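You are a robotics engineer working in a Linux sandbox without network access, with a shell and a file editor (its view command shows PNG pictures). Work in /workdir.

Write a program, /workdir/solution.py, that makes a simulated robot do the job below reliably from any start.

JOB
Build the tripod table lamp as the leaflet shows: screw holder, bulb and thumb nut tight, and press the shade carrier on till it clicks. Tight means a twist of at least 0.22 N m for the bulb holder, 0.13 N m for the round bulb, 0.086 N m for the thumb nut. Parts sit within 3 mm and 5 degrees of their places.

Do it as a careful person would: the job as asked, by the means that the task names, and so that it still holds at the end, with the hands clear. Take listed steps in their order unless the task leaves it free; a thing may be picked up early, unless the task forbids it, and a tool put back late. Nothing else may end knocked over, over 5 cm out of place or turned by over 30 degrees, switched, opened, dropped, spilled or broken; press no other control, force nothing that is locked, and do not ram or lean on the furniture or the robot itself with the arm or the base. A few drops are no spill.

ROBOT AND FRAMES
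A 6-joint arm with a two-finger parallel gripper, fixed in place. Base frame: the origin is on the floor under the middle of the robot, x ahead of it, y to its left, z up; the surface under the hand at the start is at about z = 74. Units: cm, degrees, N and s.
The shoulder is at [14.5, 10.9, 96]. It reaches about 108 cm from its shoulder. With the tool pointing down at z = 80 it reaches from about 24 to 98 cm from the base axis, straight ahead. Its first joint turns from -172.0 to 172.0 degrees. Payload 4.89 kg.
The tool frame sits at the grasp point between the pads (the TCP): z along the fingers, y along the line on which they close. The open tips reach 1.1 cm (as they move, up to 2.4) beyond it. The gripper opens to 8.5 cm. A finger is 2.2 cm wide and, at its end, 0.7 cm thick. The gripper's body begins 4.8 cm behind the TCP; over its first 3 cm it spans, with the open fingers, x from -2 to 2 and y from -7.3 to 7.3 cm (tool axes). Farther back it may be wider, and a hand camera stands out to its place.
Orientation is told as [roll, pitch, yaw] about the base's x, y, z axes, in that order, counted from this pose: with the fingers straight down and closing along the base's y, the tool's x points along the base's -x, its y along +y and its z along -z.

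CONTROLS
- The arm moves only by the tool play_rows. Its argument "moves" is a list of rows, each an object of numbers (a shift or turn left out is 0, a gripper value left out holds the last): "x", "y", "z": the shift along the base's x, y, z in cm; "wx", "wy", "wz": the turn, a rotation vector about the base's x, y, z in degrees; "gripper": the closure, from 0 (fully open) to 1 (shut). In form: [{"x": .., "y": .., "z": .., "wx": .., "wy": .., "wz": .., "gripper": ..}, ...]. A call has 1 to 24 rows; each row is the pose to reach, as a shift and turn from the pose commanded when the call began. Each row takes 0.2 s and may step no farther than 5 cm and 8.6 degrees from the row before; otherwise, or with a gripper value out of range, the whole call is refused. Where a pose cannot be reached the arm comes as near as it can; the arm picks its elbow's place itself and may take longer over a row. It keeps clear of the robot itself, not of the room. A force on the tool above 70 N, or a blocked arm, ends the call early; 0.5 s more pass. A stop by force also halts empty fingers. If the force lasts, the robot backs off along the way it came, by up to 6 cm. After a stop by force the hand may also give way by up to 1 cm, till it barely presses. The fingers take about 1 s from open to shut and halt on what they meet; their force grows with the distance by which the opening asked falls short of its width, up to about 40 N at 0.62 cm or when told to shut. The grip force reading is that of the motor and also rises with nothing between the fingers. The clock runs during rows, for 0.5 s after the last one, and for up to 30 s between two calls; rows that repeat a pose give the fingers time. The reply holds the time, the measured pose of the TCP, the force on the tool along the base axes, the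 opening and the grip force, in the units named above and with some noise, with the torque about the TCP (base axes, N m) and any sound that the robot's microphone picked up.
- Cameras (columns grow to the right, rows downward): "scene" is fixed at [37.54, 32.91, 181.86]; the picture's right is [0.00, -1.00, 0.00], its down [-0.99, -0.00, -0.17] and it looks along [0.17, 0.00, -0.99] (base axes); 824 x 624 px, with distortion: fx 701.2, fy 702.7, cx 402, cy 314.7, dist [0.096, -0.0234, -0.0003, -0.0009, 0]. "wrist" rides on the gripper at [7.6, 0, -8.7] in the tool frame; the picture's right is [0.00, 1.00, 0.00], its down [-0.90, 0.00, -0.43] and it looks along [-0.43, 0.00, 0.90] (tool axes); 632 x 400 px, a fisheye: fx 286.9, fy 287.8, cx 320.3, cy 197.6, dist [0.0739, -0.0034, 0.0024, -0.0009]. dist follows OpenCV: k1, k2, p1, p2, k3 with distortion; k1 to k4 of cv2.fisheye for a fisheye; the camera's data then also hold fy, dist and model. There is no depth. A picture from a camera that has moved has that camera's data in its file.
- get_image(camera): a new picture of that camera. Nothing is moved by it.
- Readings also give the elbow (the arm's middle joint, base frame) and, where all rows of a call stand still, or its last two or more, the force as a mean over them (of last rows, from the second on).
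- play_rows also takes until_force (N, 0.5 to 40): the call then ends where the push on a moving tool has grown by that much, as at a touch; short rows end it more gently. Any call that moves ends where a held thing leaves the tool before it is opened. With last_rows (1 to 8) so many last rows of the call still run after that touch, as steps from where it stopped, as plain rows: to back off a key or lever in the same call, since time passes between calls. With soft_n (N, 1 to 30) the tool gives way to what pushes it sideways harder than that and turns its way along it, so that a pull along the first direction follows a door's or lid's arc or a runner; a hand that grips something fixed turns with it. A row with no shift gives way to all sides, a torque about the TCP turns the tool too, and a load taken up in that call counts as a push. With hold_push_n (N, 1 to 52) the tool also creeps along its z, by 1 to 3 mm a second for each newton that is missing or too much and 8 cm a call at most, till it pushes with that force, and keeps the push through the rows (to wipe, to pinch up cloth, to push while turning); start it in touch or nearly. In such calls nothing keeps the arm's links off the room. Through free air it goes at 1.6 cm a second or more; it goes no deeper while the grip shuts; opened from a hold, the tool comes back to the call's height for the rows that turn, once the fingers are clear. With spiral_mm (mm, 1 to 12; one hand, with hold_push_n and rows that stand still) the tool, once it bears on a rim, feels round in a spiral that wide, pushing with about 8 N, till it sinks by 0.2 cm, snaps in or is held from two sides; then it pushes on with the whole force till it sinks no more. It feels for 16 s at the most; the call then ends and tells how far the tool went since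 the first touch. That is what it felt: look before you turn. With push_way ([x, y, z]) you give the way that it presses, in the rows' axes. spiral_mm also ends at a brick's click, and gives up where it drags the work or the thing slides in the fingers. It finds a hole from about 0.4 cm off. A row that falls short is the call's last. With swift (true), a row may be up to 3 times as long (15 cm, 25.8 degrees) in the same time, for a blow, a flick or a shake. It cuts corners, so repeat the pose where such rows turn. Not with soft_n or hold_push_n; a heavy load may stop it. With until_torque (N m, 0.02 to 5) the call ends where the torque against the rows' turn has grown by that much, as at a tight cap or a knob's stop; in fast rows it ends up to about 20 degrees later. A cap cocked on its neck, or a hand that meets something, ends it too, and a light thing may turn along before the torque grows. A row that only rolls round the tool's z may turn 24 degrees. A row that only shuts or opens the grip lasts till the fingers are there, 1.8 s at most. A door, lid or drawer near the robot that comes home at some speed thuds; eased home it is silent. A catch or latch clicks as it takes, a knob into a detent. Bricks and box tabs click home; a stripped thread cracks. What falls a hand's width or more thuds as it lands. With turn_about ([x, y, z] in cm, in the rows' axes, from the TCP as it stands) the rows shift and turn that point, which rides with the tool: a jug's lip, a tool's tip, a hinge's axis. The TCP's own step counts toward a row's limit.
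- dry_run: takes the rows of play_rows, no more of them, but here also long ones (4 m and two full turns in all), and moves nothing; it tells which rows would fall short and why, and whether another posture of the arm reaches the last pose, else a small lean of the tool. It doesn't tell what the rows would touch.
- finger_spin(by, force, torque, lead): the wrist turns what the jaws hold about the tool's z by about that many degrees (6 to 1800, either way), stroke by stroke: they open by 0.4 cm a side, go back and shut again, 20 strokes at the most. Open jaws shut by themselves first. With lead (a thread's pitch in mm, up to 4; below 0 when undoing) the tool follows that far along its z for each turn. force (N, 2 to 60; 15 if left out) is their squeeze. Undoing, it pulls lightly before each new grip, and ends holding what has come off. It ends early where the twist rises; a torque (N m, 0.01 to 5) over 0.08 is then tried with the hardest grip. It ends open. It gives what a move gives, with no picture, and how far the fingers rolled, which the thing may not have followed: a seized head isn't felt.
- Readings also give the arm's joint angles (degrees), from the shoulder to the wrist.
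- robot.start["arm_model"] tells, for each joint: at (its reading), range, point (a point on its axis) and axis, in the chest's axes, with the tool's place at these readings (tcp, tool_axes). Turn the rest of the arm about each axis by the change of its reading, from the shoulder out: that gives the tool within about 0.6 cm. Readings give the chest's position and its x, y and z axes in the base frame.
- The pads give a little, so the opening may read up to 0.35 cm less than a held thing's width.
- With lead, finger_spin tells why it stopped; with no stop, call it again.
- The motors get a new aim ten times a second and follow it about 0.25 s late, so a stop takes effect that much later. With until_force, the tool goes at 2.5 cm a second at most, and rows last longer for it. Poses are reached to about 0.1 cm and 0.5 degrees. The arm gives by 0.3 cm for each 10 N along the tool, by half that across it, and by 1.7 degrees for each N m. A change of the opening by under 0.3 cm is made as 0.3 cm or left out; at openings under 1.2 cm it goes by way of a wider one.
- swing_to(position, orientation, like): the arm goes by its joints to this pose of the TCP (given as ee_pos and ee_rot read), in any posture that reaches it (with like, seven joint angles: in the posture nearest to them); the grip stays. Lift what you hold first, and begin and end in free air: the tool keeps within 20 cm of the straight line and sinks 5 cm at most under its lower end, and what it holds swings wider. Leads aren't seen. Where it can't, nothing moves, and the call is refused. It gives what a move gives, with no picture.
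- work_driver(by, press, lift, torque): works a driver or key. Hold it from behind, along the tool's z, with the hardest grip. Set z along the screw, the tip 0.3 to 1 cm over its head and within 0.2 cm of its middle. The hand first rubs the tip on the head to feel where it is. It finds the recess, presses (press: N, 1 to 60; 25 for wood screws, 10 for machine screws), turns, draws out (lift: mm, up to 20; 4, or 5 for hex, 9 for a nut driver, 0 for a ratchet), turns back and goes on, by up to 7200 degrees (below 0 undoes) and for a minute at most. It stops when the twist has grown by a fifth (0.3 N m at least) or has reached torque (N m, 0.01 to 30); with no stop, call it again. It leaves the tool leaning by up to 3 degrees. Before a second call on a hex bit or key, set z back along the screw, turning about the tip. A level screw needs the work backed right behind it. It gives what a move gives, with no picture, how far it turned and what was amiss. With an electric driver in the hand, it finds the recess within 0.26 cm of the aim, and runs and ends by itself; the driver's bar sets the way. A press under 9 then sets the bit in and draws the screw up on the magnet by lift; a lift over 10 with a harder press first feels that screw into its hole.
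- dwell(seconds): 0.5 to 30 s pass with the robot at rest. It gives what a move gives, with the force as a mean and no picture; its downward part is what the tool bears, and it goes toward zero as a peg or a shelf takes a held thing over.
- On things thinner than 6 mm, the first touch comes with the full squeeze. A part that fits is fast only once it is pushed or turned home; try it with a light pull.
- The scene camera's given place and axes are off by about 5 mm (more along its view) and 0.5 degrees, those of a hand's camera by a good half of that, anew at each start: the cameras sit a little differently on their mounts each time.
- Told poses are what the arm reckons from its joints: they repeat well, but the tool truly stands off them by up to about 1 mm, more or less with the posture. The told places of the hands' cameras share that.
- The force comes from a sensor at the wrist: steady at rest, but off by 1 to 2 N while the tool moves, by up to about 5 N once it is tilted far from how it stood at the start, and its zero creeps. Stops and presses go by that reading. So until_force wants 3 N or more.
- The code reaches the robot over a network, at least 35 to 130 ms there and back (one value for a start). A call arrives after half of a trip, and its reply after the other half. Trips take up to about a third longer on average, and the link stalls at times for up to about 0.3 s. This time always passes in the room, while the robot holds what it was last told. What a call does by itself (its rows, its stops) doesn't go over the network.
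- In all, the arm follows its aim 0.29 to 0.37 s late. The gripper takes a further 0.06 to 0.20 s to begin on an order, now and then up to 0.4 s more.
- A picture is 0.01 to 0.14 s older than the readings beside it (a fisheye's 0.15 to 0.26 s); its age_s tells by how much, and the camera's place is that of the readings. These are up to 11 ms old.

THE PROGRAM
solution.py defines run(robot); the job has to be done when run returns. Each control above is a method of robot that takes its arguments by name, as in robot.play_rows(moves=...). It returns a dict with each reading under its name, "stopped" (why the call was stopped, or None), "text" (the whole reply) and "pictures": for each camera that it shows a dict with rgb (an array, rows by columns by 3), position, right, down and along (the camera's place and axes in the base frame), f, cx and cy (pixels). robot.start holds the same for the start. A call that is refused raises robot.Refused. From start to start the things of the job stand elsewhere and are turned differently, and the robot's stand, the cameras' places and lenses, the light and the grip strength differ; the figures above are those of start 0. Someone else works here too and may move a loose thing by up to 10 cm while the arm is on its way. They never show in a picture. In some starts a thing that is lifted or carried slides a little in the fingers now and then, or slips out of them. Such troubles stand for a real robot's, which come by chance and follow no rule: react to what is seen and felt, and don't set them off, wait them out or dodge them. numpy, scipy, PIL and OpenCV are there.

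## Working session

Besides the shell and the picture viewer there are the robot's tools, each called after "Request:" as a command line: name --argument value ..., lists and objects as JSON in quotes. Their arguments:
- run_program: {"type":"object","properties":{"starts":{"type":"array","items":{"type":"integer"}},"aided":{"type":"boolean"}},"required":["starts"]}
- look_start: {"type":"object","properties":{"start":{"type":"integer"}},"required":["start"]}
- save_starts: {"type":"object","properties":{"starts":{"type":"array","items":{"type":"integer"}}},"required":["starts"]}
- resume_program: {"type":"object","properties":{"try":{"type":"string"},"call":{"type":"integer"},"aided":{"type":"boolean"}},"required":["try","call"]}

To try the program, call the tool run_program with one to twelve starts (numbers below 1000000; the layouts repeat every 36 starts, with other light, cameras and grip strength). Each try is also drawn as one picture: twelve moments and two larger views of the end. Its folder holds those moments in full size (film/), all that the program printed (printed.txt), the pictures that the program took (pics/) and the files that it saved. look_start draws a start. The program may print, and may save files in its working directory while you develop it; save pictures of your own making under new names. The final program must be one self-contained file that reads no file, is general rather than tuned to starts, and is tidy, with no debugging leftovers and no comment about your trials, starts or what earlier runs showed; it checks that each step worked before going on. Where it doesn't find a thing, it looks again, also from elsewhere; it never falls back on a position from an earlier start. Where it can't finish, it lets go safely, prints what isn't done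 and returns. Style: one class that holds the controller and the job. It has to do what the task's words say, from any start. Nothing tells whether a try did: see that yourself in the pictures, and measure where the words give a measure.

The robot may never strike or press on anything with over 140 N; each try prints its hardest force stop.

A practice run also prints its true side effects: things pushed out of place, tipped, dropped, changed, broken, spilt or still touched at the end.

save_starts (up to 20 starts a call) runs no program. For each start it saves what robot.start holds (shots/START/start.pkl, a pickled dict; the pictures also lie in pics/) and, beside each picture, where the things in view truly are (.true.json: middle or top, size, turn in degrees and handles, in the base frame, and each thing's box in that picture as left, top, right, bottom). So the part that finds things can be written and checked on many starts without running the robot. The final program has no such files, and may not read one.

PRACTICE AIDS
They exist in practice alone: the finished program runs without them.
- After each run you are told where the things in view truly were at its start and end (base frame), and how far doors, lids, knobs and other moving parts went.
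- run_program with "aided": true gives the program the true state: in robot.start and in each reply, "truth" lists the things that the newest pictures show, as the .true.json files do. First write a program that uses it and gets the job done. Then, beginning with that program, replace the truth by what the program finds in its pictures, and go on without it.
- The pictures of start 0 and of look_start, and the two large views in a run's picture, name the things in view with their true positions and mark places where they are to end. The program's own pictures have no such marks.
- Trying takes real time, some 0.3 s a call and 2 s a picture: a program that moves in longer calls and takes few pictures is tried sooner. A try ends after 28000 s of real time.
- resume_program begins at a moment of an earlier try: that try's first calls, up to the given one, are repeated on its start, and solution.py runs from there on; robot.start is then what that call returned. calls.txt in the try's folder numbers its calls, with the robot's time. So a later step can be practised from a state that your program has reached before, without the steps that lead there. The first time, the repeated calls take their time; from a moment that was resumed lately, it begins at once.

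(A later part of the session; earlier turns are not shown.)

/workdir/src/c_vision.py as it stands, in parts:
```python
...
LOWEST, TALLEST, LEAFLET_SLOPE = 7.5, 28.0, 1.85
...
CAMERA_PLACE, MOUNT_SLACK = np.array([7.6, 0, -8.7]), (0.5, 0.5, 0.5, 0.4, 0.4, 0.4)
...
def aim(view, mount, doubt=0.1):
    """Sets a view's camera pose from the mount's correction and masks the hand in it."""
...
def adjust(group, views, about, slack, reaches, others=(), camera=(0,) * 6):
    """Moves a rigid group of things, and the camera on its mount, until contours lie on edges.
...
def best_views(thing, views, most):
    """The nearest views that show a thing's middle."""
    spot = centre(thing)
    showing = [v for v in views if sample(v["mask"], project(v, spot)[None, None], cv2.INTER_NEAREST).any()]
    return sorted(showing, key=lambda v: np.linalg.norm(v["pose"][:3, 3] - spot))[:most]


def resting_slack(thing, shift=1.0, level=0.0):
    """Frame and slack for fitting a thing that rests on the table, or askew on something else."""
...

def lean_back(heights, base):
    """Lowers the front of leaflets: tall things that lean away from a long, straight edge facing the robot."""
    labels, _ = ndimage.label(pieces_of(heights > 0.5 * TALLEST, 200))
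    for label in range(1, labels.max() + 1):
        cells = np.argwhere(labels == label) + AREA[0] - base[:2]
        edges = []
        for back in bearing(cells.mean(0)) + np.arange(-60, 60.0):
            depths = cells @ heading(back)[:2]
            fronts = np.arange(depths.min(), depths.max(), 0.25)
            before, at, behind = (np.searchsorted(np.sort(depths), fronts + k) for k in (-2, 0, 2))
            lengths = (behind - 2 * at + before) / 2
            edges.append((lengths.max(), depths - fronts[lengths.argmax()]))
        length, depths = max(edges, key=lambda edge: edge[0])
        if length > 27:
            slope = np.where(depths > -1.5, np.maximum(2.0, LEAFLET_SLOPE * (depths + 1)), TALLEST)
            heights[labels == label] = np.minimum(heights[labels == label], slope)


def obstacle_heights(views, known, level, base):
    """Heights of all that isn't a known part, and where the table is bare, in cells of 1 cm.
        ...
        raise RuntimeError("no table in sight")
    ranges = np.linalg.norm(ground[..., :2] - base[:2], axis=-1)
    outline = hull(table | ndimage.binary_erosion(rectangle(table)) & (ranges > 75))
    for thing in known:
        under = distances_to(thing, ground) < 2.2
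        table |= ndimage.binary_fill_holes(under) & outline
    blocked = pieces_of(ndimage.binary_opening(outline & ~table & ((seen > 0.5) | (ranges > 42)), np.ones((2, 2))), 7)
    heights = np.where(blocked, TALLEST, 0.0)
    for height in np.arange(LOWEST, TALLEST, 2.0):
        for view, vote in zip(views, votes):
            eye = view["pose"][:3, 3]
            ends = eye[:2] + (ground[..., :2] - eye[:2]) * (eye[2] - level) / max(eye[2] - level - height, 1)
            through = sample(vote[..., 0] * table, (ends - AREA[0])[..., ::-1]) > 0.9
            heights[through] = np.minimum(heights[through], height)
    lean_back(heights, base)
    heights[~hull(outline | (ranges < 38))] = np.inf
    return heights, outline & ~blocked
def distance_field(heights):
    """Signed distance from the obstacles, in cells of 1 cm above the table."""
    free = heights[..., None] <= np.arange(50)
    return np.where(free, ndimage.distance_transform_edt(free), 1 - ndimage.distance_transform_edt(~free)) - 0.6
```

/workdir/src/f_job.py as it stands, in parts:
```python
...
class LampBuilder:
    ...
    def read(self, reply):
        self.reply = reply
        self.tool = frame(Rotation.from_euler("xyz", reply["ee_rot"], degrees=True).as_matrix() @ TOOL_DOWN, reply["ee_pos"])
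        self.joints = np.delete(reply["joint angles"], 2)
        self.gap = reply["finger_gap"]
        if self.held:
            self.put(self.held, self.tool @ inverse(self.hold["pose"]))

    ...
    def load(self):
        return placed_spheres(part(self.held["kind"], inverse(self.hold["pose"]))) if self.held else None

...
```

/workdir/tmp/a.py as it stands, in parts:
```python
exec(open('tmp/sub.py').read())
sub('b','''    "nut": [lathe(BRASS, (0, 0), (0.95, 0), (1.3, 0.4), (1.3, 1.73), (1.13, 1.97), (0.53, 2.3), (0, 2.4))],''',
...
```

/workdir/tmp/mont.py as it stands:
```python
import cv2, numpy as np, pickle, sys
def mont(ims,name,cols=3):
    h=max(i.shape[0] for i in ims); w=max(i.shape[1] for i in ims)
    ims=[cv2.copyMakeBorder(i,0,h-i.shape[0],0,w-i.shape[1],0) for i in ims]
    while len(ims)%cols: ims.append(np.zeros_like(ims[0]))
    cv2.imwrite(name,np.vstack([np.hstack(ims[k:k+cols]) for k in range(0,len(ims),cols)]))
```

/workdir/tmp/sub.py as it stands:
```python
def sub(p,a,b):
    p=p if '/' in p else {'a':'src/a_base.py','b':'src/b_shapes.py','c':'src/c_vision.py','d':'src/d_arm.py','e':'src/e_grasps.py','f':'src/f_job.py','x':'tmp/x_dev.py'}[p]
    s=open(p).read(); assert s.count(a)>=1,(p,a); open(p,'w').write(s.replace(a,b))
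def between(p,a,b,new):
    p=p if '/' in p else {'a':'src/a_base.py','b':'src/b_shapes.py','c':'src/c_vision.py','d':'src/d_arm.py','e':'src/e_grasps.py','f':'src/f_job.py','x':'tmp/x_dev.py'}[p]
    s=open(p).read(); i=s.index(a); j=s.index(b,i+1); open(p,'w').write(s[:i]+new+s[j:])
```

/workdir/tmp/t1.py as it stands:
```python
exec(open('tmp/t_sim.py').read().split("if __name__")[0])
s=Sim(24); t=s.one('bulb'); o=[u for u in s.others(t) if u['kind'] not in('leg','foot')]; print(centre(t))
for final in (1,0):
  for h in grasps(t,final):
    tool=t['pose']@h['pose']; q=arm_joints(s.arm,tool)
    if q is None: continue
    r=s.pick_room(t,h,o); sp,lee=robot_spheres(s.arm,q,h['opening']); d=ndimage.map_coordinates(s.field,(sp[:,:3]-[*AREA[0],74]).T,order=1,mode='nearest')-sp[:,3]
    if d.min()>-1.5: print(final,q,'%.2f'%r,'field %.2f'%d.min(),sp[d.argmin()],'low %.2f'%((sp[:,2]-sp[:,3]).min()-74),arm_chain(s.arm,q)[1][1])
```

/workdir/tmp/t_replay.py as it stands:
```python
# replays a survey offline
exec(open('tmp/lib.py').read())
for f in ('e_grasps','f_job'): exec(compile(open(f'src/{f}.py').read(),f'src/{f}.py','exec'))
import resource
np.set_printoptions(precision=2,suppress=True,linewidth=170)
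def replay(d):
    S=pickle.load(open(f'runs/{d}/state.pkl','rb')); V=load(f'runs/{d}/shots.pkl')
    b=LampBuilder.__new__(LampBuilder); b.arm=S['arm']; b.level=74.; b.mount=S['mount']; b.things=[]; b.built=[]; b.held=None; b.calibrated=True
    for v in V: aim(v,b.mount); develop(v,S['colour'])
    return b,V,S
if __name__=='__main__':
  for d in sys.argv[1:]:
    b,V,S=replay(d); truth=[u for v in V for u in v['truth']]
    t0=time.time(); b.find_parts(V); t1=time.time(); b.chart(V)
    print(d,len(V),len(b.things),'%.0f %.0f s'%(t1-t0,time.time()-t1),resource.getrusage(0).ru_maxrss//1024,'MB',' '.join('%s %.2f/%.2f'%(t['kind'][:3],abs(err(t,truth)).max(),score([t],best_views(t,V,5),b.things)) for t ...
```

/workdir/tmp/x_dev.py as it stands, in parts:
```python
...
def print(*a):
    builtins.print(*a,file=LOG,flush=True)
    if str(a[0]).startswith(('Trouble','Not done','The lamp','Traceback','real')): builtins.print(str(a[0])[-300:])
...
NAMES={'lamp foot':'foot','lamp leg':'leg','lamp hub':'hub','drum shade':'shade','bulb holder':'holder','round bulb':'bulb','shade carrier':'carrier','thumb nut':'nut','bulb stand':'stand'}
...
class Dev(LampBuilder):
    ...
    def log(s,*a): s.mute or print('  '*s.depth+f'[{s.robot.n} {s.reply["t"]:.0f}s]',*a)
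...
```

```bash
cd /workdir && cat tmp/t_sim.py && cat tmp/x_dev.py && cat tmp/simall.sh
```

```text
# offline kinematic mock: runs the planner through the whole job
exec(open('tmp/lib.py').read())
for f in ('e_grasps','f_job'): exec(compile(open(f'src/{f}.py').read(),f'src/{f}.py','exec'))
import traceback
np.set_printoptions(precision=1,suppress=True,linewidth=170)
V=os.environ.get('V')
class Sim(LampBuilder):
    def __init__(s,i):
        S=pickle.load(open(f'tmp/st/{i}.pkl','rb')); s.S=S
        class R: Refused=ValueError; start=None
        s.robot=R
        s.arm=S['arm']; s.level=74.; s.things=S['things']; s.built=[]; s.held=s.hold=None; s.field=distance_field(S['heights']); s.table=S['table']
        s.tool=S['tool']; s.joints=S['joints']; s.gap=8.5; s.ev=[]; s.rows=0; s.least=(9,''); s.stage=''; s.doubted=None; s.reply={'wrist_force':[0,0,0],'heard':'snap'}; s.barred=[]; s.fallen=set()
    def follow(s,poses,**o):
        for p in poses:
            q=arm_joints(s.arm,p)
            if q is None: raise RuntimeError(f'MOCK unreachable {p[:3,3]} from q {s.joints}')
            if abs(q-s.joints).max()>45: raise RuntimeError(f'MOCK joint jump {s.joints} {q}')
            if robot_spheres(s.arm,q,s.gap)[1]<0: s.ev.append('!self')
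            s.joints=q; s.tool=p; s.rows+=1
            if s.held: s.put(s.held,s.tool@inverse(s.hold['pose']))
        return True
    def set_gap(s,g):
        s.gap=max(g,s.want) if g<s.gap else g
    want=0
    def pick(s,t,hold,lift=4.0):
        if V: print('  pick',t['kind'],centre(t),'tilt %.0f'%angle((t['pose']@hold['pose'])[:3,2],-Z),'room %.2f'%s.pick_room(t,hold,s.others(t)),arm_joints(s.arm,t['pose']@hold['pose']))
        s.want=hold['width']; s.gap=hold['opening']; super().pick(t,hold,lift); s.want=0
    def grip(s,k,w): s.gap=w
    def pause(s): pass
    def look(s): return None
    def tour(s,poses):
        for pose in poses:
            path=s.route(pose) if s.room_at(arm_joints(s.arm,pose),s.gap,s.others(s.held),s.load())>AMPLE else None
            if path: s.follow(path)
            else: s.ev.append('noview')
        return []
    def refit(s,*a,**k): return True
    def measure_hold(s,v): pass
    def measure_base(s,b): pass
    def find_turn(s,*a): return True
    def measure_tip(s,v,r): pass
    def feel(s,way,f=4):
        if f==11: s.touches=[-1.0]
        k=s.touches.pop(0) if s.touches else .5; s.line(shifted(s.tool,unit(way)*(k if k>0 else np.linalg.norm(way)+k))); return True
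    touches=[]
    def insert(s,t,seat): s.touches=[2,.65,.3,.45,.01,1.15] if t['kind']=='leg' else [-1.2,-.7] if seat.beside else [-.7]; return super().insert(t,seat)
    def survey(s): pass
    def set_down(s,g): s.touches=[-.4]; super().set_down(g)
    def screw(s,t):
        t['pose']=shifted(t['pose'],-SEATS[t['kind']].travel*Z); s.let_go(ROUND_GRIPS[t['kind']][0]+1.5)
    def relay(s,t,sh=()):
        a=centre(t); r=super().relay(t,sh); s.ev.append('relay %s %.0f t%.0f'%(t['kind'],np.linalg.norm(centre(t)-a),angle(t['pose'][:3,2],Z))+'X'*(not r)); return r
    def carry_foot(s,hold,pose,lift):
        d=difference(s.one('foot')['pose'],pose); r=super().carry_foot(hold,pose,lift)
        if 1: s.ev.append('foot %.0f/%.0f%s'%(np.linalg.norm(d[:3]),d[5],'^'*(lift>2)))
        return r
    def attempt(s,step):
        t0=time.time()
        try: step(); return True
        except RuntimeError as e:
            s.ev.append(f'** {e}')
            if V: traceback.print_exc()
            return False
        finally:
            if time.time()-t0>12: s.ev.append('(%.0fs)'%(time.time()-t0))
def picture(s):
    h=s.S['heights']; k=6
    im=np.where(np.isinf(h),40,np.where(h>0,200-5*np.minimum(h,28),np.where(s.table,245,215))).astype(np.uint8); im=cv2.cvtColor(cv2.resize(im[::-1,::-1].copy(),None,fx=k,fy=k,interpolation=cv2.INTER_NEAREST),cv2.COLOR_GRAY2BGR)
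    px=lambda p:(int((AREA[1][1]-.5-p[1])*k),int((AREA[1][0]-.5-p[0])*k))
    for r in (40,60,80,92): cv2.circle(im,px(s.arm['base']),r*k,(200,160,160),1)
    for t in s.things:
        col={'bulb':(0,0,255),'stand':(255,0,0),'carrier':(0,160,200),'leg':(30,70,130),'nut':(255,0,255),'holder':(0,160,0)}.get(t['kind'],(90,130,170))
        for p in placed_spheres(t): cv2.circle(im,px(p),int(p[3]*k*.7),col,-1)
    return im[:int(118*k),int(18*k):int(140*k)]
if __name__=='__main__':
  ims=[]
  for i in map(int,sys.argv[1:]):
    s=Sim(i); t0=time.time(); ims.append(picture(s))
    import io,contextlib
    if V: s.build()
    else:
        with contextlib.redirect_stdout(io.StringIO()) as o: s.build()
    print(i,'OK' if len(s.built)==9 else f'FAIL {len(s.built)}','%.0fs'%(time.time()-t0),s.rows,'rows','; '.join(s.ev),flush=True); ims.append(picture(s))
  if os.environ.get('P'): mont(ims,'tmp/m.png',min(4,len(ims)))


import pickle, time, traceback, resource
import builtins
LOG=open('log.txt','w')
def print(*a):
    builtins.print(*a,file=LOG,flush=True)
    if str(a[0]).startswith(('Trouble','Not done','The lamp','Traceback','real')): builtins.print(str(a[0])[-300:])
np.set_printoptions(precision=2,suppress=True,linewidth=170)
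NAMES={'lamp foot':'foot','lamp leg':'leg','lamp hub':'hub','drum shade':'shade','bulb holder':'holder','round bulb':'bulb','shade carrier':'carrier','thumb nut':'nut','bulb stand':'stand'}
MID={'foot':8.1,'leg':0,'hub':1,'holder':1.78,'stand':1,'bulb':3.35,'carrier':5.98,'shade':5.29,'nut':1.2}
class Spy:
    def __init__(s,robot,dev): s.r=robot; s.dev=dev; s.start=robot.start; s.Refused=robot.Refused; s.n=0
    def __getattr__(s,k):
        f=getattr(s.r,k)
        def g(**kw):
            s.n+=1; r=f(**kw)
            if k=='get_image': s.dev.pic=r['pictures']['wrist']; s.dev.truth=r.get('truth') or []
            odd={a:(b[:60] if isinstance(b,str) and 'as much as was asked' in b else b) for a,b in r.items() if not a.startswith('stopped in') and a not in('text','t','ee_pos','ee_rot','wrist_force','ft_torque','finger_gap','grip_force','joint angles','elbow',"joints allow a turn about the tool's z of",'chest position','chest axes','pictures','truth','mean force') and b}
            if odd and not (list(odd)==['stopped'] and 'until_force' in kw and 'left' not in odd['stopped']): print(f'      [{s.n}] {k} {odd} gap {r.get("finger_gap")}')
            return r
        return g
class Dev(LampBuilder):
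    def __init__(s,robot):
        s.truth=[]; s.shots=[]; s.depth=0; s.t0=time.time(); super().__init__(Spy(robot,s))
    def err(s,t):
        c=[u for u in s.truth if NAMES.get(u['name'])==t['kind']]
        if not c: return ''
        p=apply(t['pose'],[0,0,MID[t['kind']]]); u=min(c,key=lambda u:np.linalg.norm(p-u['centre']))
        return f"err {p-u['centre']} tilt {angle(t['pose'][:3,2],Z):.1f}/{u['tilt']}"+(" yaw %.1f"%wrap(bearing(t['pose'][:3,0])-u['yaw']+90,120) if t['kind']=='foot' else ' yaw %.1f'%wrap(bearing(t['pose'][:3,0])-u['yaw']+150,120) if t['kind']=='shade' else '')
    def log(s,*a): s.mute or print('  '*s.depth+f'[{s.robot.n} {s.reply["t"]:.0f}s]',*a)
    def state(s):
        idx=lambda t:[i for i,u in enumerate(s.things) if u is t][0]
        return dict(things=[dict(t) for t in s.things],built=[idx(t) for t in s.built],held=idx(s.held) if s.held else None,hold=dict(s.hold) if s.hold else None,mount=s.mount,colour=s.colour,calibrated=s.calibrated,level=s.level)
    def look(s):
        v=super().look(); p=dict(s.pic); p.update(tool=s.tool,gap=s.gap,truth=s.truth,name=str(len(s.shots)),call=s.robot.n,state=s.state()); s.shots.append(p); v['name']=p['name']; return v
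    def chart(s,views,g=()):
        super().chart(views,g); s.charted=(s.field.astype(np.float16),s.table)
    def refit(s,t,views,*a,**k):
        old=t['pose']; ok=super().refit(t,views,*a,**k); g=[t]+s.built*(t['kind']=='foot')
        s.log('refit',t['kind'],[v['name'] for v in views],'OK' if ok else 'NO','%.2f'%score(g,views,s.things),'moved',difference(old,t['pose']),s.err(t)); return ok
    def find_turn(s,f,v,k):
        old=f['pose']; s.mute=1; r=super().find_turn(f,v,k); s.mute=0; s.log('find_turn',f['kind'],r,'%.2f'%score(s.group(f),v,s.things),difference(old,f['pose']),s.err(f)); return r
    mute=0
    def measure_hold(s,view):
        old=s.hold['pose']; a=agreement(s.held,view,s.others(s.held)); super().measure_hold(view)
        s.log('hold',s.held['kind'],view['name'],'%.2f -> %.2f (%d)'%(a[0],*agreement(s.held,view,s.others(s.held))),'in tool',difference(inverse(old),inverse(s.hold['pose'])),s.err(s.held))
    def follow(s,poses,**o):
        try:
            r=super().follow(poses,**o)
            if not r and o.get('until_force') in (5,6): s.log('stop, left',difference(s.tool,poses[-1]),'F',s.reply['wrist_force'],'T',s.reply['ft_torque'],'z %.2f'%s.tool[2,3])
            return r
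        except RuntimeError:
            s.log('short, left',difference(s.tool,poses[-1]),'q',s.joints,'F',s.reply['wrist_force'],'T',s.reply['ft_torque'],s.reply['stopped']); raise
    def feel(s,way,force=4):
        a=s.tool; n=s.robot.n; r=super().feel(way,force); s.log('sink %.2f of %.2f'%((s.tool[:3,3]-a[:3,3])@unit(way),np.linalg.norm(way)),r,'z %.2f'%tip(s.held or part('',s.tool))[2],'calls',s.robot.n-n,'F',s.reply['wrist_force']); return r
    def stand_up(s,place):
        h=s.hold['pose']; c,a,b=leading_corner(place,s.hold); A=np.array([a,b,Z]); o=A@(leading_corner(s.held['pose'],s.hold)[0]-c); super().stand_up(place); s.log('stand_up corner',o,'pivot %.1f'%difference(inverse(h),inverse(s.hold['pose']))[4],'F',A@s.reply['wrist_force'])
    def measure_tip(s,view,rise):
        old=tip(s.held); a=agreement(s.held,view,s.others(s.held)); super().measure_tip(view,rise)
        s.log('tip rise %.2f'%rise,view['name'],'%.2f -> %.2f (%d)'%(a[0],*agreement(s.held,view,s.others(s.held))),'moved',tip(s.held)-old,s.err(s.held))
    def twist_felt(s,n):
        m=super().twist_felt(n); s.log('twist %.3f q6 %.0f'%(m,s.joints[5]),'F',s.reply['wrist_force']); return m
    def attempt(s,step):
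        if s.skip: s.skip-=1; return True
        s.stepno+=1
        pickle.dump(dict(s.state(),charted=getattr(s,'charted',None),stepno=s.stepno-1),open('ck_%d.pkl'%s.robot.n,'wb')); return super().attempt(step)
    skip=stepno=0
    def restore(s,f):
        S=pickle.load(open(f,'rb')); s.things=S['things']; s.built=[s.things[i] for i in S['built']]; s.held=None if S['held'] is None else s.things[S['held']]
        for k in ('hold','mount','colour','calibrated','level','charted'): setattr(s,k,S[k])
        s.field,s.table=S['charted'][0].astype(float),S['charted'][1]; s.skip=s.stepno=S['stepno']; s.surveys=1
    def centre_on(s,t,place):
        a=s.tool; super().centre_on(t,place); s.log('centre',difference(a,s.tool))
    def pick(s,t,hold,lift=4.0):
        s.log('pick',t['kind'],t['pose'][:3,3].round(),'cost %.2f'%hold['cost'],'q',arm_joints(s.arm,t['pose']@hold['pose']).round()); super().pick(t,hold,lift); s.log('held gap',s.gap,'F',s.reply['wrist_force'])
    def report(s):
        for t in s.things: print('    ',t['kind'],centre(t),s.err(t))
        print('     mount',difference(frame(),s.mount))
    def save(s):
        pickle.dump(s.shots,open('shots.pkl','wb')); pickle.dump(dict(s.state(),charted=getattr(s,'charted',None),arm=s.arm,tool=s.tool,joints=s.joints,gap=s.gap),open('state.pkl','wb'))
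def traced(name):
    def f(s,*a,**k):
        s.log(name,*[x['kind'] if isinstance(x,dict) and 'kind' in x else x for x in a if isinstance(x,(str,float)) or isinstance(x,dict) and 'kind' in x]); s.depth+=1
        try:
            r=getattr(LampBuilder,name)(s,*a,**k)
            if name=='survey': s.report()
            return r
        finally: s.depth-=1
    setattr(Dev,name,f)
for n in 'survey calibrate relay fit_leg choose_site fit screw tighten line_up press carry_foot set_down withdraw insert straighten clear_round search'.split(): traced(n)
def run(robot):
    d=Dev(robot)
    try: MAIN(d)
    except Exception: print(traceback.format_exc())
    finally: d.save(); print('real %.0f s cpu %.0f s mem %d MB'%(time.time()-d.t0,time.process_time(),resource.getrusage(0).ru_maxrss/1024))
def MAIN(d): d.build()
#!/bin/bash
cd /workdir; export OMP_NUM_THREADS=1 OPENBLAS_NUM_THREADS=1
echo ${@:-$(seq 0 35)} | tr ' ' '\n' | xargs -P2 -I{} sh -c "timeout ${T:-40} python3 tmp/t_sim.py {} 2>&1 | tail -1 | grep . || echo {} timeout" | sort -n
```

```bash
cd /workdir && python3 tmp/t1.py 2>&1 | head -40; V=1 P=1 timeout 200 python3 tmp/t_sim.py 24 2>&1 | tail -20; nproc; free -m
```

```text
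[85.5 65.6 75.5]
1 [ 32.6  81.6  21.1 130.6  91.4   2.6] -1.02 field -1.02 [78.3 68.3 81.   0.6] low 0.65 [73.6 43.3 93.6]
1 [ 32.8  77.4  35.9 151.2  91.9   2.4] -1.15 field -1.15 [77.9 68.  79.8  0.6] low 0.67 [71.2 41.9 89.8]
0 [  28.4   80.    23.5  129.    74.9 -159. ] -0.11 field -0.11 [77.7 35.5 94.3  7. ] low 0.21 [76.3 38.1 94.3]
0 [ 28.4  80.   23.5 129.   74.9  21. ] -0.11 field -0.11 [77.7 35.5 94.3  7. ] low 0.21 [76.3 38.1 94.3]
0 [  30.4   78.4   27.5  134.4   82.6 -143.5] 0.11 field 0.11 [75.9 37.6 93.8  7. ] low 0.21 [74.4 40.1 93.8]
0 [ 30.4  78.4  27.5 134.4  82.6  36.5] 0.11 field 0.11 [75.9 37.6 93.8  7. ] low 0.21 [74.4 40.1 93.8]
0 [  34.8   83.7   17.4  129.6   99.9 -162.5] -1.44 field -1.44 [79.1 69.7 80.9  0.6] low 0.64 [72.3 46.  93.1]
0 [ 34.8  83.7  17.4 129.6  99.9  17.5] -1.44 field -1.44 [79.1 69.7 80.9  0.6] low 0.64 [72.3 46.  93.1]
0 [  32.    78.    30.6  140.6   88.6 -159.2] -0.12 field -0.12 [79.9 68.6 81.   0.6] low 0.33 [72.8 41.7 92.4]
0 [ 32.   78.   30.6 140.6  88.6  20.8] -0.12 field -0.12 [79.9 68.6 81.   0.6] low 0.33 [72.8 41.7 92.4]
0 [ 32.7  80.2  25.1 135.3  91.5   2.5] -1.13 field -1.13 [78.1 68.2 80.9  0.6] low 0.64 [73.1 43.  92.9]
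0 [ 29.7  77.8  30.5 138.9  79.6   6. ] -1.47 field -1.47 [75.9 36.4 92.6  7. ] low 0.33 [74.4 39.  92.6]
0 [  34.3   80.2   25.8  137.2   97.8 -144.4] -0.87 field -0.87 [79.9 69.7 82.8  0.6] low 0.33 [71.8 44.8 92.5]
0 [ 34.3  80.2  25.8 137.2  97.8  35.6] -0.87 field -0.87 [79.9 69.7 82.8  0.6] low 0.33 [71.8 44.8 92.5]
0 [  32.2   76.3   36.7  149.5   89.7 -141.5] -0.79 field -0.79 [73.  38.8 90.8  7. ] low 0.09 [71.5 41.3 90.8]
0 [ 32.2  76.3  36.7 149.5  89.7  38.5] -0.79 field -0.79 [73.  38.8 90.8  7. ] low 0.09 [71.5 41.3 90.8]
0 [  33.    76.5   39.6  157.5   92.9 -158.4] -1.49 field -1.49 [70.2 41.7 88.7  7. ] low 0.34 [70.2 41.7 88.7]
0 [ 33.   76.5  39.6 157.5  92.9  21.6] -1.49 field -1.49 [70.2 41.7 88.7  7. ] low 0.34 [70.2 41.7 88.7]
0 [ 32.8  77.1  37.7 154.8  92.    2.3] -1.29 field -1.29 [70.7 41.7 89.   7. ] low 0.68 [70.7 41.7 89. ]
         ~~~~^^
  File "src/f_job.py", line 790, in choose_site
    self.make_ready(self.one(kind))
    ~~~~~~~~~~~~~~~^^^^^^^^^^^^^^^^
  File "src/f_job.py", line 561, in make_ready
    self.clear_round(thing)
    ~~~~~~~~~~~~~~~~^^^^^^^
  File "src/f_job.py", line 553, in clear_round
    self.lose(thing, "can't be reached")
    ~~~~~~~~~^^^^^^^^^^^^^^^^^^^^^^^^^^^
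  File "src/f_job.py", line 366, in lose
    raise RuntimeError(f"the {thing['kind']} {trouble}")
RuntimeError: the bulb can't be reached
  pick leg [72.2 54.3 74.7] tilt 34 room 1.20 [ 24.3  57.3  74.8 157.6  66.6 140.2]
  pick foot [49.  76.5 82.1] tilt 0 room 0.35 [51.9 62.  29.  91.  90.  22.4]
  pick leg [68.7 61.6 74.7] tilt 34 room 0.84 [ 30.5  59.6  70.4 157.6  69.3 145.9]
  pick foot [49.  76.5 82.1] tilt 0 room 0.35 [ 51.9  62.   29.   91.   90.  -57.6]
  pick leg [60.3 65.7 74.7] tilt 30 room 3.00 [ 36.5  57.4  72.1 152.2  69.8 140.5]
Not done: placing the foot, hub, holder, bulb, carrier, shade, nut.
24 FAIL 3 6s 556 rows foot 0/40; foot 33/-100^; relay bulb 0 t72X; ** the bulb can't be reached
2
               total        used        free      shared  buff/cache   available
Mem:            3984         381        3386          13         458        3603
Swap:              0           0           0
```

View /workdir/tmp/m.png

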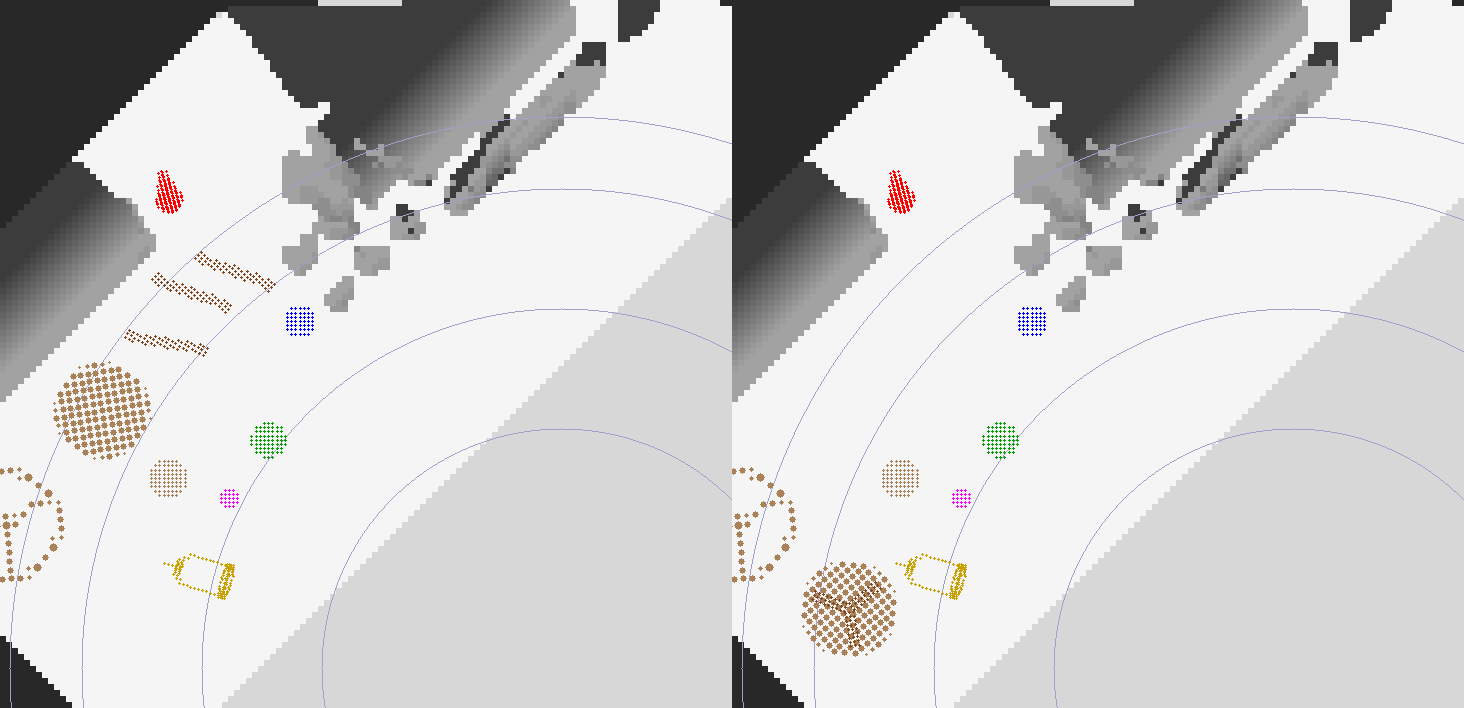

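```bash
cd /workdir && ls shots/24 shots/24/pics; cat shots/24/pics/*scene*.true.json | head -c 5000; cat tmp/lay.py; cat tmp/lib.py
```

```text
shots/24:
pics
start.pkl

shots/24/pics:
000_scene.json
000_scene.png
000_scene.true.json
000_wrist.json
000_wrist.png
000_wrist.true.json
{"time_s": 0.0, "things": [{"name": "lamp foot", "centre": [49.1, 76.5, 82.1], "size": [15.0, 15.0, 16.2], "yaw": -20.0, "tilt": 0, "foot_top_z": [74.0, 90.2], "box": [382, 295, 473, 406]}, {"name": "lamp leg", "centre": [60.4, 65.8, 74.7], "size": [5.3, 1.5, 13.2], "yaw": -32.0, "tilt": 90, "foot_top_z": [74.0, 75.5], "box": [444, 400, 501, 438]}, {"name": "lamp leg", "centre": [68.6, 61.6, 74.7], "size": [5.3, 1.5, 13.2], "yaw": -42.0, "tilt": 90, "foot_top_z": [74.0, 75.5], "box": [488, 418, 559, 458]}, {"name": "lamp leg", "centre": [72.2, 54.3, 74.7], "size": [5.3, 1.5, 13.2], "yaw": -42.0, "tilt": 90, "foot_top_z": [74.0, 75.5], "box": [501, 441, 578, 488]}, {"name": "lamp hub", "centre": [37.8, 65.5, 75.0], "size": [5.7, 5.7, 2.0], "yaw": 11.0, "tilt": 0, "foot_top_z": [74.0, 76.0], "box": [316, 385, 353, 409]}, {"name": "drum shade", "centre": [30.0, 92.4, 79.3], "size": [17.7, 17.7, 10.6], "yaw": -24.0, "tilt": 0, "foot_top_z": [74.0, 84.6], "box": [321, 300, 412, 369]}, {"name": "bulb holder", "centre": [44.2, 48.7, 75.8], "size": [5.6, 5.6, 3.6], "yaw": 78.0, "tilt": 0, "foot_top_z": [74.0, 77.6], "box": [292, 415, 336, 457]}, {"name": "round bulb", "centre": [85.6, 65.6, 75.5], "size": [3.8, 3.8, 6.7], "yaw": -31.0, "tilt": 74, "foot_top_z": [72.3, 78.7], "box": [639, 423, 696, 455]}, {"name": "shade carrier", "centre": [22.1, 60.7, 75.8], "size": [5.6, 5.5, 12.0], "yaw": 159.0, "tilt": 101, "foot_top_z": [71.1, 80.5], "box": [188, 371, 264, 408]}, {"name": "thumb nut", "centre":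 [34.5, 55.2, 75.2], "size": [2.7, 2.7, 2.4], "yaw": -31.0, "tilt": 0, "foot_top_z": [74.0, 76.4], "box": [269, 404, 289, 423]}, {"name": "block letter", "centre": [67.5, 35.7, 77.4], "size": [4.4, 1.8, 6.9], "yaw": -45.0, "tilt": 0, "foot_top_z": [74.0, 80.9], "box": [436, 458, 473, 548]}, {"name": "bulb stand", "centre": [64.0, 43.5, 75.0], "size": [4.8, 4.8, 2.0], "yaw": -45.0, "tilt": 0, "foot_top_z": [74.0, 76.0], "box": [424, 468, 439, 504]}, {"name": "block letter", "centre": [73.9, 42.1, 77.4], "size": [4.4, 1.8, 6.9], "yaw": -45.0, "tilt": 0, "foot_top_z": [74.0, 80.9], "box": [515, 445, 555, 530]}, {"name": "block letter", "centre": [73.2, 30.1, 77.4], "size": [4.4, 1.8, 6.9], "yaw": -45.0, "tilt": 0, "foot_top_z": [74.0, 80.9], "box": [474, 502, 520, 600]}, {"name": "block letter", "centre": [79.5, 36.4, 77.4], "size": [4.4, 1.8, 6.9], "yaw": -45.0, "tilt": 0, "foot_top_z": [74.0, 80.9], "box": [560, 478, 611, 577]}, {"name": "block letter", "centre": [78.8, 24.4, 77.4], "size": [4.4, 1.8, 6.9], "yaw": -45.0, "tilt": 0, "foot_top_z": [74.0, 80.9], "box": [524, 541, 583, 637]}]}import pickle, json, numpy as np, cv2
def things(i):
    T={}
    for c in ('scene','wrist'):
        for t in json.load(open(f'/workdir/shots/{i}/pics/000_{c}.true.json'))['things']:
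            T[(t['name'],tuple(t['centre']))]=t
    return list(T.values())
if __name__=='__main__':
  W=[]
  for i in range(36):
    T=things(i)
    im=np.full((300,330,3),255,np.uint8)
    P=lambda p:(int(250-p[1]*2.2),int(260-p[0]*2.2))
    cv2.circle(im,P((0,0)),20,(0,0,0),1)
    for r in (50,98): cv2.circle(im,P((0,0)),int(r*2.2),(220,220,220),1)
    col={'lamp foot':(0,120,200),'thumb nut':(0,200,200),'lamp leg':(0,80,160),'bulb stand':(255,0,0),'bulb holder':(90,90,90),'block letter':(190,190,190),'drum shade':(100,150,100),'shade carrier':(0,180,0),'round bulb':(255,0,255),'lamp hub':(0,0,255)}
    for t in T:
        c=np.array(t['centre']);a=np.radians(t['yaw'])
        if t['name']=='lamp leg':
            d=np.array([-np.sin(a),np.cos(a),0])*6.6; cv2.line(im,P(c-d),P(c+d),col[t['name']],3)
        else: cv2.circle(im,P(c),int(max(t['size'][0],12 if 'carrier' in t['name'] else 0)*1.1),col[t['name']],2)
    cv2.putText(im,str(i),(5,25),0,0.8,(0,0,255),2); W.append(im)
  cv2.imwrite('tmp/m.png',np.vstack([np.hstack(W[k:k+6]) for k in range(0,36,6)]))
  R={}
  for i in range(36):
    for t in things(i):
        c=t['centre'];R.setdefault(t['name'],[]).append((np.hypot(c[0],c[1]),np.degrees(np.arctan2(c[1],c[0])),*t['size'],t['tilt'],t['foot_top_z'][0]))
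  for k,v in R.items(): v=np.array(v);print(k,len(v),v.min(0).round(1),v.max(0).round(1))
import pickle,glob,sys,time,os
os.chdir('/workdir')
for f in ('a_base','b_shapes','c_vision','d_arm'): exec(compile(open(f'src/{f}.py').read(),f'src/{f}.py','exec'))
sys.path.insert(0,'tmp')
from mont import mont
NAMES={'lamp foot':'foot','lamp leg':'leg','lamp hub':'hub','drum shade':'shade','bulb holder':'holder','round bulb':'bulb','shade carrier':'carrier','thumb nut':'nut','bulb stand':'stand'}
def load(d):
    S=pickle.load(open(d,'rb')); V=[]
    for s in S:
        v=make_view(s,s['tool'],s['gap']); v['name']=s['name']; v['truth']=s.get('truth'); V.append(v)
    return V
def draw(view,things,others=(),k=1):
    im=cv2.resize(view['rgb'][:,:,::-1].astype(np.uint8),None,fx=k,fy=k,interpolation=cv2.INTER_CUBIC)
    cs,_=cv2.findContours(view['mask'],cv2.RETR_LIST,cv2.CHAIN_APPROX_NONE); cv2.drawContours(im,[(c*k).astype(int) for c in cs],-1,(255,255,0),1)
    for t in things:
        o=outline_in(view,t,others)
        if len(o[0])<5: continue
        P,sl,off,st,_=compare(view,t['pose'],o,.12)
        for p,f,s in zip((project(view,P)+.5)*k-.5,off,st): cv2.circle(im,(int(p[0]*16),int(p[1]*16)),10 if k<3 else 16,(255,0,0) if s<.4 else (0,255,0) if abs(f)<.8 else (0,0,255),-1,cv2.LINE_AA,4)
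    cv2.putText(im,str(view.get('name')),(5,25),0,.8,(0,0,255),2)
    return im
def crop(view,t,others=(),size=300):
    P=project(view,placed_spheres(t)[:,:3]); lo,hi=np.clip(P.min(0),0,[632,400]),np.clip(P.max(0),0,[632,400]); c=(lo+hi)/2; r=max(hi-lo)/2+10; k=size/2/r
    im=cv2.warpAffine(view['rgb'][:,:,::-1].astype(np.uint8),np.array([[k,0,size/2-k*c[0]],[0,k,size/2-k*c[1]]]),(size,size),flags=cv2.INTER_CUBIC)
    o=outline_in(view,t,others)
    if len(o[0])>=5:
        P,sl,off,st,_=compare(view,t['pose'],o,.12)
        for p,f,s in zip((project(view,P)-c)*k+size/2,off,st): cv2.circle(im,(int(p[0]*16),int(p[1]*16)),16,(255,0,0) if s<.4 else (0,255,0) if abs(f)<.8 else (0,0,255),-1,cv2.LINE_AA,4)
    cv2.putText(im,'%s %.2f'%(view.get('name'),agreement(t,view,others)[0]),(3,15),0,.5,(0,0,255),1)
    return im
def err(t,truth):
    c=[np.array(u['centre']) for u in truth if NAMES.get(u['name'])==t['kind']]
    if not c: return np.full(3,np.nan)
    p=apply(t['pose'],[0,0,{'foot':8.1,'leg':0,'hub':1,'holder':1.8,'stand':1,'bulb':3.35,'carrier':6,'shade':5.3,'nut':1.2}[t['kind']]])
    return min((p-x for x in c),key=np.linalg.norm)
```

```bash
cd /workdir && cat tmp/mkstates.py; cat tmp/off.py; ls -d runs/*start24; python3 - <<'E'
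import pickle,numpy as np
np.set_printoptions(linewidth=200,precision=0,suppress=True)
S=pickle.load(open('tmp/st/24.pkl','rb')); h=S['heights']
print('   ',np.arange(46,26,-1))
for x in range(86,64,-1): print(x,h[x+32,46+52:26+52:-1].astype(int))
E
```

```text
exec(open('tmp/t_replay.py').read().split("if __name__")[0])
for i in map(int,sys.argv[1:]):
    d=[x for x in sorted(glob.glob(f'runs/03[0-3]_start{i}')) if os.path.exists(x+'/state.pkl') and 'mount [' in open(x+'/log.txt').read()][-1][5:]
    b,V,S=replay(d)
    if 'Trouble' in open(f'runs/{d}/log.txt').read(): V=V[len(V)//2:]
    f=dict(S['things'][0]); b.mount=b.mount@adjust([f],best_views(f,V,13),*resting_slack(f,level=.06),(.3,.2,.15,.12),(),MOUNT_SLACK)
    for v in V: aim(v,b.mount)
    b.find_parts(V); b.chart(V); h,_=obstacle_heights(V,b.things,74.,b.arm['base'])
    pickle.dump(dict(things=b.things,field=b.field.astype(np.float16),table=b.table,arm=b.arm,tool=S['tool'],joints=S['joints'],heights=h,run=d),open(f'tmp/st/{i}.pkl','wb'))
    truth=[u for v in V for u in v['truth']]
    print(i,len(b.things),'%.2f'%np.nanmax([abs(err(t,truth)).max() for t in b.things]),'%.2f %s'%min((score([t],best_views(t,V,5),b.things),t['kind']) for t in b.things),'yaw %.0f'%abs(wrap(bearing(b.one('shade')['pose'][:3,0])-[u['yaw'] for u in truth if 'drum' in u['name']][0]+150,120)),end=' | ',flush=True)
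# offline builder restored from a shot's state
exec(open('tmp/t_sim.py').read().split("if __name__")[0])
def shot(run,start,i,S={}):
    if (run,start) not in S: S[run,start]=pickle.load(open(f'runs/{run}_start{start}/shots.pkl','rb'))
    p=S[run,start][i]; st=p['state']; v=make_view(p,p['tool'],p['gap']); v['name']=p['name']; v['truth']=p['truth']; L=S[run,start][-1]['state']; aim(v,L['mount']); develop(v,L['colour']); return v,st
def at(run,start,i):
    v,st=shot(run,start,i); F=pickle.load(open(f'runs/{run}_start{start}/state.pkl','rb')); s=Sim(start%36); s.arm=F['arm']
    s.things=[dict(t) for t in st['things']]; s.built=[s.things[j] for j in st['built']]; s.held=None if st['held'] is None else s.things[st['held']]; s.hold=st['hold']
    s.field,s.table=F['charted'][0].astype(float),F['charted'][1]; s.tool=v['tool']; s.joints=arm_joints(s.arm,s.tool); s.gap=v['gap']; return s,v
runs/024_start24
runs/032_start24
runs/036_start24
runs/040_start24
runs/041_start24
runs/042_start24
runs/043_start24
    [46 45 44 43 42 41 40 39 38 37 36 35 34 33 32 31 30 29 28 27]
86 [ 7  7  7  9  9  9  7  7  7  7  7 11 13 13 13 11 10  9  0  0]
85 [ 7  7  7  9  9  9  9  7  7  7  7 11 13 13 13 10  9  0  0  0]
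84 [ 0  7  7  9  9  9 11 11  7  7  9  7  0 13 13  9  0  0  0  0]
83 [ 0  0  0  0  0 11 11 11  9  9  9  9  0  0  9  8  0  0  0 28]
82 [ 0  0  0  0  0  0 11 11 11  9 11 11  0  0  0  0  0  0  0 28]
81 [ 0  0  0  0  0  0  7 11 13 13 11 13  0  0  0  0  0  0  7  7]
80 [ 0  0  0  0  0  7  7  7  7  7  7 13 13  0  0  0  0  0  7  7]
79 [ 0  0  0  0  0  7  7  7  9  9  9 11 13  0  0  0  0  0  7  7]
78 [ 0  0  0  7  7  7  0  7  9  9 11 11  0  0  0  0  0  0  7  7]
77 [0 0 0 7 7 7 0 0 0 0 0 0 0 0 0 0 0 0 0 0]
76 [ 7  7  7  7  7  7  0  0  0  0  0  0 13  7  7  7  7  7  0  0]
75 [7 7 7 7 7 9 0 0 0 0 0 0 7 9 7 7 7 7 0 0]
74 [7 7 7 7 7 9 0 0 0 0 0 0 7 7 7 7 9 9 0 0]
73 [0 7 7 9 9 0 0 0 0 0 0 0 7 7 7 9 9 9 0 0]
72 [0 0 7 9 0 0 0 0 0 0 0 0 0 7 7 9 0 0 0 0]
71 [0 0 0 0 0 0 0 0 0 0 7 7 0 0 0 0 0 0 0 0]
70 [0 0 0 0 0 0 0 0 0 7 7 7 0 0 0 0 0 0 0 0]
69 [0 0 0 0 0 0 0 0 7 7 7 9 0 0 0 0 0 0 0 0]
68 [0 0 0 0 0 0 0 7 7 7 9 9 0 0 0 0 0 0 0 0]
67 [ 0  0  0  0  0  0  0  7  7  9 11  0  0  0  0  0  0  0  0  0]
66 [0 0 0 0 0 0 0 0 9 9 9 0 0 0 0 0 0 0 0 0]
65 [0 0 0 0 0 0 0 0 0 0 0 0 0 0 0 0 0 0 0 0]
```

```bash
cd /workdir && cat tmp/t_replay.py | head -40; python3 - <<'E'
exec(open('tmp/sub.py').read())
sub('c','''    for height in np.arange(LOWEST, TALLEST, 2.0):''','''    for height in np.arange(LOWEST, TALLEST):''')
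sub('c','''    lean_back(heights, base)
''','''    heights = ndimage.grey_opening(heights, 2)
    lean_back(heights, base)
''')
E
mkdir -p tmp/st_old && cp tmp/st/*.pkl tmp/st_old/; time python3 tmp/mkstates.py 24; python3 - <<'E'
import pickle,numpy as np
np.set_printoptions(linewidth=200,precision=0,suppress=True)
S=pickle.load(open('tmp/st/24.pkl','rb')); h=S['heights']
print('   ',np.arange(46,26,-1))
for x in range(86,64,-1): print(x,' '.join('%2d'%v for v in h[x+32,46+52:26+52:-1]))
E
timeout 200 python3 tmp/t_sim.py 24
```

```text
# replays a survey offline
exec(open('tmp/lib.py').read())
for f in ('e_grasps','f_job'): exec(compile(open(f'src/{f}.py').read(),f'src/{f}.py','exec'))
import resource
np.set_printoptions(precision=2,suppress=True,linewidth=170)
def replay(d):
    S=pickle.load(open(f'runs/{d}/state.pkl','rb')); V=load(f'runs/{d}/shots.pkl')
    b=LampBuilder.__new__(LampBuilder); b.arm=S['arm']; b.level=74.; b.mount=S['mount']; b.things=[]; b.built=[]; b.held=None; b.calibrated=True
    for v in V: aim(v,b.mount); develop(v,S['colour'])
    return b,V,S
if __name__=='__main__':
  for d in sys.argv[1:]:
    b,V,S=replay(d); truth=[u for v in V for u in v['truth']]
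    t0=time.time(); b.find_parts(V); t1=time.time(); b.chart(V)
    print(d,len(V),len(b.things),'%.0f %.0f s'%(t1-t0,time.time()-t1),resource.getrusage(0).ru_maxrss//1024,'MB',' '.join('%s %.2f/%.2f'%(t['kind'][:3],abs(err(t,truth)).max(),score([t],best_views(t,V,5),b.things)) for t in b.things))
    [46 45 44 43 42 41 40 39 38 37 36 35 34 33 32 31 30 29 28 27]
86  7  7  7  9  9  9  7  7  7  7  7 11 13 13 13 11 10  9  0  0
85  7  7  7  9  9  9  9  7  7  7  7 11 13 13 13 10  9  0  0  0
84  0  7  7  9  9  9 11 11  7  7  9  7  0 13 13  9  0  0  0  0
83  0  0  0  0  0 11 11 11  9  9  9  9  0  0  9  8  0  0  0 28
82  0  0  0  0  0  0 11 11 11  9 11 11  0  0  0  0  0  0  0 28
81  0  0  0  0  0  0  7 11 13 13 11 13  0  0  0  0  0  0  7  7
80  0  0  0  0  0  7  7  7  7  7  7 13 13  0  0  0  0  0  7  7
79  0  0  0  0  0  7  7  7  9  9  9 11 13  0  0  0  0  0  7  7
78  0  0  0  7  7  7  0  7  9  9 11 11  0  0  0  0  0  0  7  7
77  0  0  0  7  7  7  0  0  0  0  0  0  0  0  0  0  0  0  0  0
76  7  7  7  7  7  7  0  0  0  0  0  0 13  7  7  7  7  7  0  0
75  7  7  7  7  7  9  0  0  0  0  0  0  7  9  7  7  7  7  0  0
74  7  7  7  7  7  9  0  0  0  0  0  0  7  7  7  7  9  9  0  0
73  0  7  7  9  9  0  0  0  0  0  0  0  7  7  7  9  9  9  0  0
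72  0  0  7  9  0  0  0  0  0  0  0  0  0  7  7  9  0  0  0  0
71  0  0  0  0  0  0  0  0  0  0  7  7  0  0  0  0  0  0  0  0
70  0  0  0  0  0  0  0  0  0  7  7  7  0  0  0  0  0  0  0  0
69  0  0  0  0  0  0  0  0  7  7  7  9  0  0  0  0  0  0  0  0
68  0  0  0  0  0  0  0  7  7  7  9  9  0  0  0  0  0  0  0  0
67  0  0  0  0  0  0  0  7  7  9 11  0  0  0  0  0  0  0  0  0
66  0  0  0  0  0  0  0  0  9  9  9  0  0  0  0  0  0  0  0  0
65  0  0  0  0  0  0  0  0  0  0  0  0  0  0  0  0  0  0  0  0
24 FAIL 3 6s 556 rows foot 0/40; foot 33/-100^; relay bulb 0 t72X; ** the bulb can't be reachedTraceback (most recent call last):
  File "/workdir/tmp/mkstates.py", line 8, in <module>
    b.find_parts(V); b.chart(V); h,_=obstacle_heights(V,b.things,74.,b.arm['base'])
    ~~~~~~~~~~~~^^^
  File "src/f_job.py", line 336, in find_parts
    if kind not in self.fallen:
                   ^^^^^^^^^^^
AttributeError: 'LampBuilder' object has no attribute 'fallen'

real	0m2.105s
user	0m2.184s
sys	0m0.221s
```

```bash
cd /workdir && cat > tmp/mkh.py <<'E'
# recomputes the stored height maps from the replayed surveys
exec(open('tmp/t_replay.py').read().split("if __name__")[0])
for i in map(int,sys.argv[1:]):
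    T=pickle.load(open(f'tmp/st_old/{i}.pkl','rb')); d=T['run']
    b,V,S=replay(d)
    if 'Trouble' in open(f'runs/{d}/log.txt').read(): V=V[len(V)//2:]
    f=dict(S['things'][0]); b.mount=b.mount@adjust([f],best_views(f,V,13),*resting_slack(f,level=.06),(.3,.2,.15,.12),(),MOUNT_SLACK)
    for v in V: aim(v,b.mount)
    h,table=obstacle_heights(V,T['things'],74.,b.arm['base']); old=T['heights']
    T.update(heights=h,table=table); pickle.dump(T,open(f'tmp/st/{i}.pkl','wb'))
    U={(u['name'],tuple(u['centre'])):u for v in V for u in v['truth'] if u['name'] not in NAMES}
    out=[]
    for u in U.values():
        F=[distance_field(x) for x in (old,h)]
        c=np.array(u['centre']); top=u['foot_top_z'][1]
        out.append((u['name'][:12],*[float(ndimage.map_coordinates(x,np.array([[c[0]+32],[c[1]+52],[top-74]]),order=1,mode='nearest')[0]) for x in F]))
    names=sorted({o[0] for o in out})
    print(i,'; '.join('%s %.1f>%.1f'%(n,max(o[1] for o in out if o[0]==n),max(o[2] for o in out if o[0]==n)) for n in names),flush=True)
E
export OMP_NUM_THREADS=1; (python3 tmp/mkh.py $(seq 0 17) > tmp/a.txt 2>&1 &  python3 tmp/mkh.py $(seq 18 35) > tmp/b.txt 2>&1; wait); cat tmp/a.txt tmp/b.txt; timeout 200 python3 tmp/t_sim.py 24
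```

```text
0 block letter -0.6>-0.6; lamp leaflet 2.7>2.7
1 block letter -0.6>-0.6; lamp leaflet 2.9>2.9; letter rail -2.3>-2.3; sign plinth -4.9>-4.9
2 block letter -0.9>-0.7; lamp leaflet 2.6>2.6
3 block letter -0.7>-0.6; lamp leaflet 2.6>2.6; letter rail -2.4>-2.4
4 block letter -0.6>-0.6; lamp leaflet 3.2>-1.1
5 block letter -0.4>-0.3; lamp leaflet 2.9>2.6; letter rail -2.5>-2.5
6 block letter -0.5>-0.6; lamp leaflet 2.9>2.7; letter rail -2.3>-2.3; sign plinth -5.0>-5.0
7 block letter -0.6>-0.6; lamp leaflet 2.4>2.4
8 block letter -0.7>-0.6; lamp leaflet 3.1>-1.1; letter rail -2.4>-2.4; sign plinth -4.9>-4.9
9 block letter -0.6>-0.6; lamp leaflet 2.9>2.9; letter rail -2.4>-3.2
10 block letter -0.6>-0.6; lamp leaflet 2.7>2.7; letter rail -2.4>-2.4
11 block letter -0.3>-0.3; lamp leaflet 3.0>3.0; letter rail -2.4>-2.4
12 block letter -0.6>-0.6; lamp leaflet 2.5>-1.1; letter rail -2.4>-2.4
13 block letter -0.6>-0.6; lamp leaflet 2.6>2.6; letter rail -2.1>-2.1; sign plinth -5.2>-4.9
14 block letter -0.6>-0.6; lamp leaflet 3.2>3.2; letter rail -3.2>-3.2; sign plinth -5.2>-5.2
15 block letter -0.6>-0.6; lamp leaflet 2.7>2.7
16 block letter -0.2>-0.2; lamp leaflet 2.8>2.8; letter rail -2.4>-2.4; sign plinth -4.9>-4.9
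17 block letter -0.6>-0.6; lamp leaflet 3.0>3.0; letter rail -2.7>-2.7; sign plinth -4.9>-4.8
18 block letter -0.7>-0.6; lamp leaflet 2.9>2.9; letter rail -2.4>-2.7; sign plinth -5.0>-5.0
19 block letter -1.0>-0.9; lamp leaflet 2.7>3.2
20 block letter -0.7>-0.6; lamp leaflet 2.9>2.8; letter rail -2.3>-2.3; sign plinth -5.8>-5.6
21 block letter -0.6>-0.6; lamp leaflet 2.7>2.7
22 block letter -0.8>-0.6; lamp leaflet 2.5>3.1; letter rail -2.4>-2.4; sign plinth -4.9>-4.9
23 block letter -0.7>-0.6; lamp leaflet 2.7>2.7; letter rail -3.1>-3.1
24 block letter -0.6>-0.5; lamp leaflet 3.1>3.1; letter rail -2.7>-2.7
25 block letter -0.5>-0.4; lamp leaflet 3.0>3.0; letter rail -2.4>-2.4; sign plinth -4.9>-4.9
26 block letter -0.6>-0.6; lamp leaflet 3.2>3.3
27 block letter -0.6>-0.6; lamp leaflet 2.6>2.6; letter rail -2.4>-2.4; sign plinth -4.9>-4.9
28 block letter -0.5>-0.5; lamp leaflet 3.0>3.0; letter rail -2.4>-2.4
29 block letter -0.6>-0.6; lamp leaflet 3.0>3.0; letter rail -2.3>-2.3; sign plinth -5.2>-5.2
30 block letter -0.6>-0.6; lamp leaflet 2.6>2.6; letter rail -2.4>-2.4
31 block letter -0.6>-0.6; lamp leaflet 2.6>2.6; letter rail -2.4>-2.4
32 block letter -0.6>-0.6; lamp leaflet 2.8>2.8
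33 block letter -0.7>-0.6; lamp leaflet 2.9>2.6; letter rail -2.3>-2.3; sign plinth -4.7>-4.7
34 block letter -0.6>-0.6; lamp leaflet 3.1>2.7; letter rail -2.4>-2.4; sign plinth -5.2>-5.5
35 block letter -0.6>-0.6; lamp leaflet 2.5>2.8; letter rail -2.3>-2.3; sign plinth -5.6>-4.6
24 OK 17s 1290 rows foot 0/40; foot 2/-120; relay bulb 26 t72; foot 23/0
```

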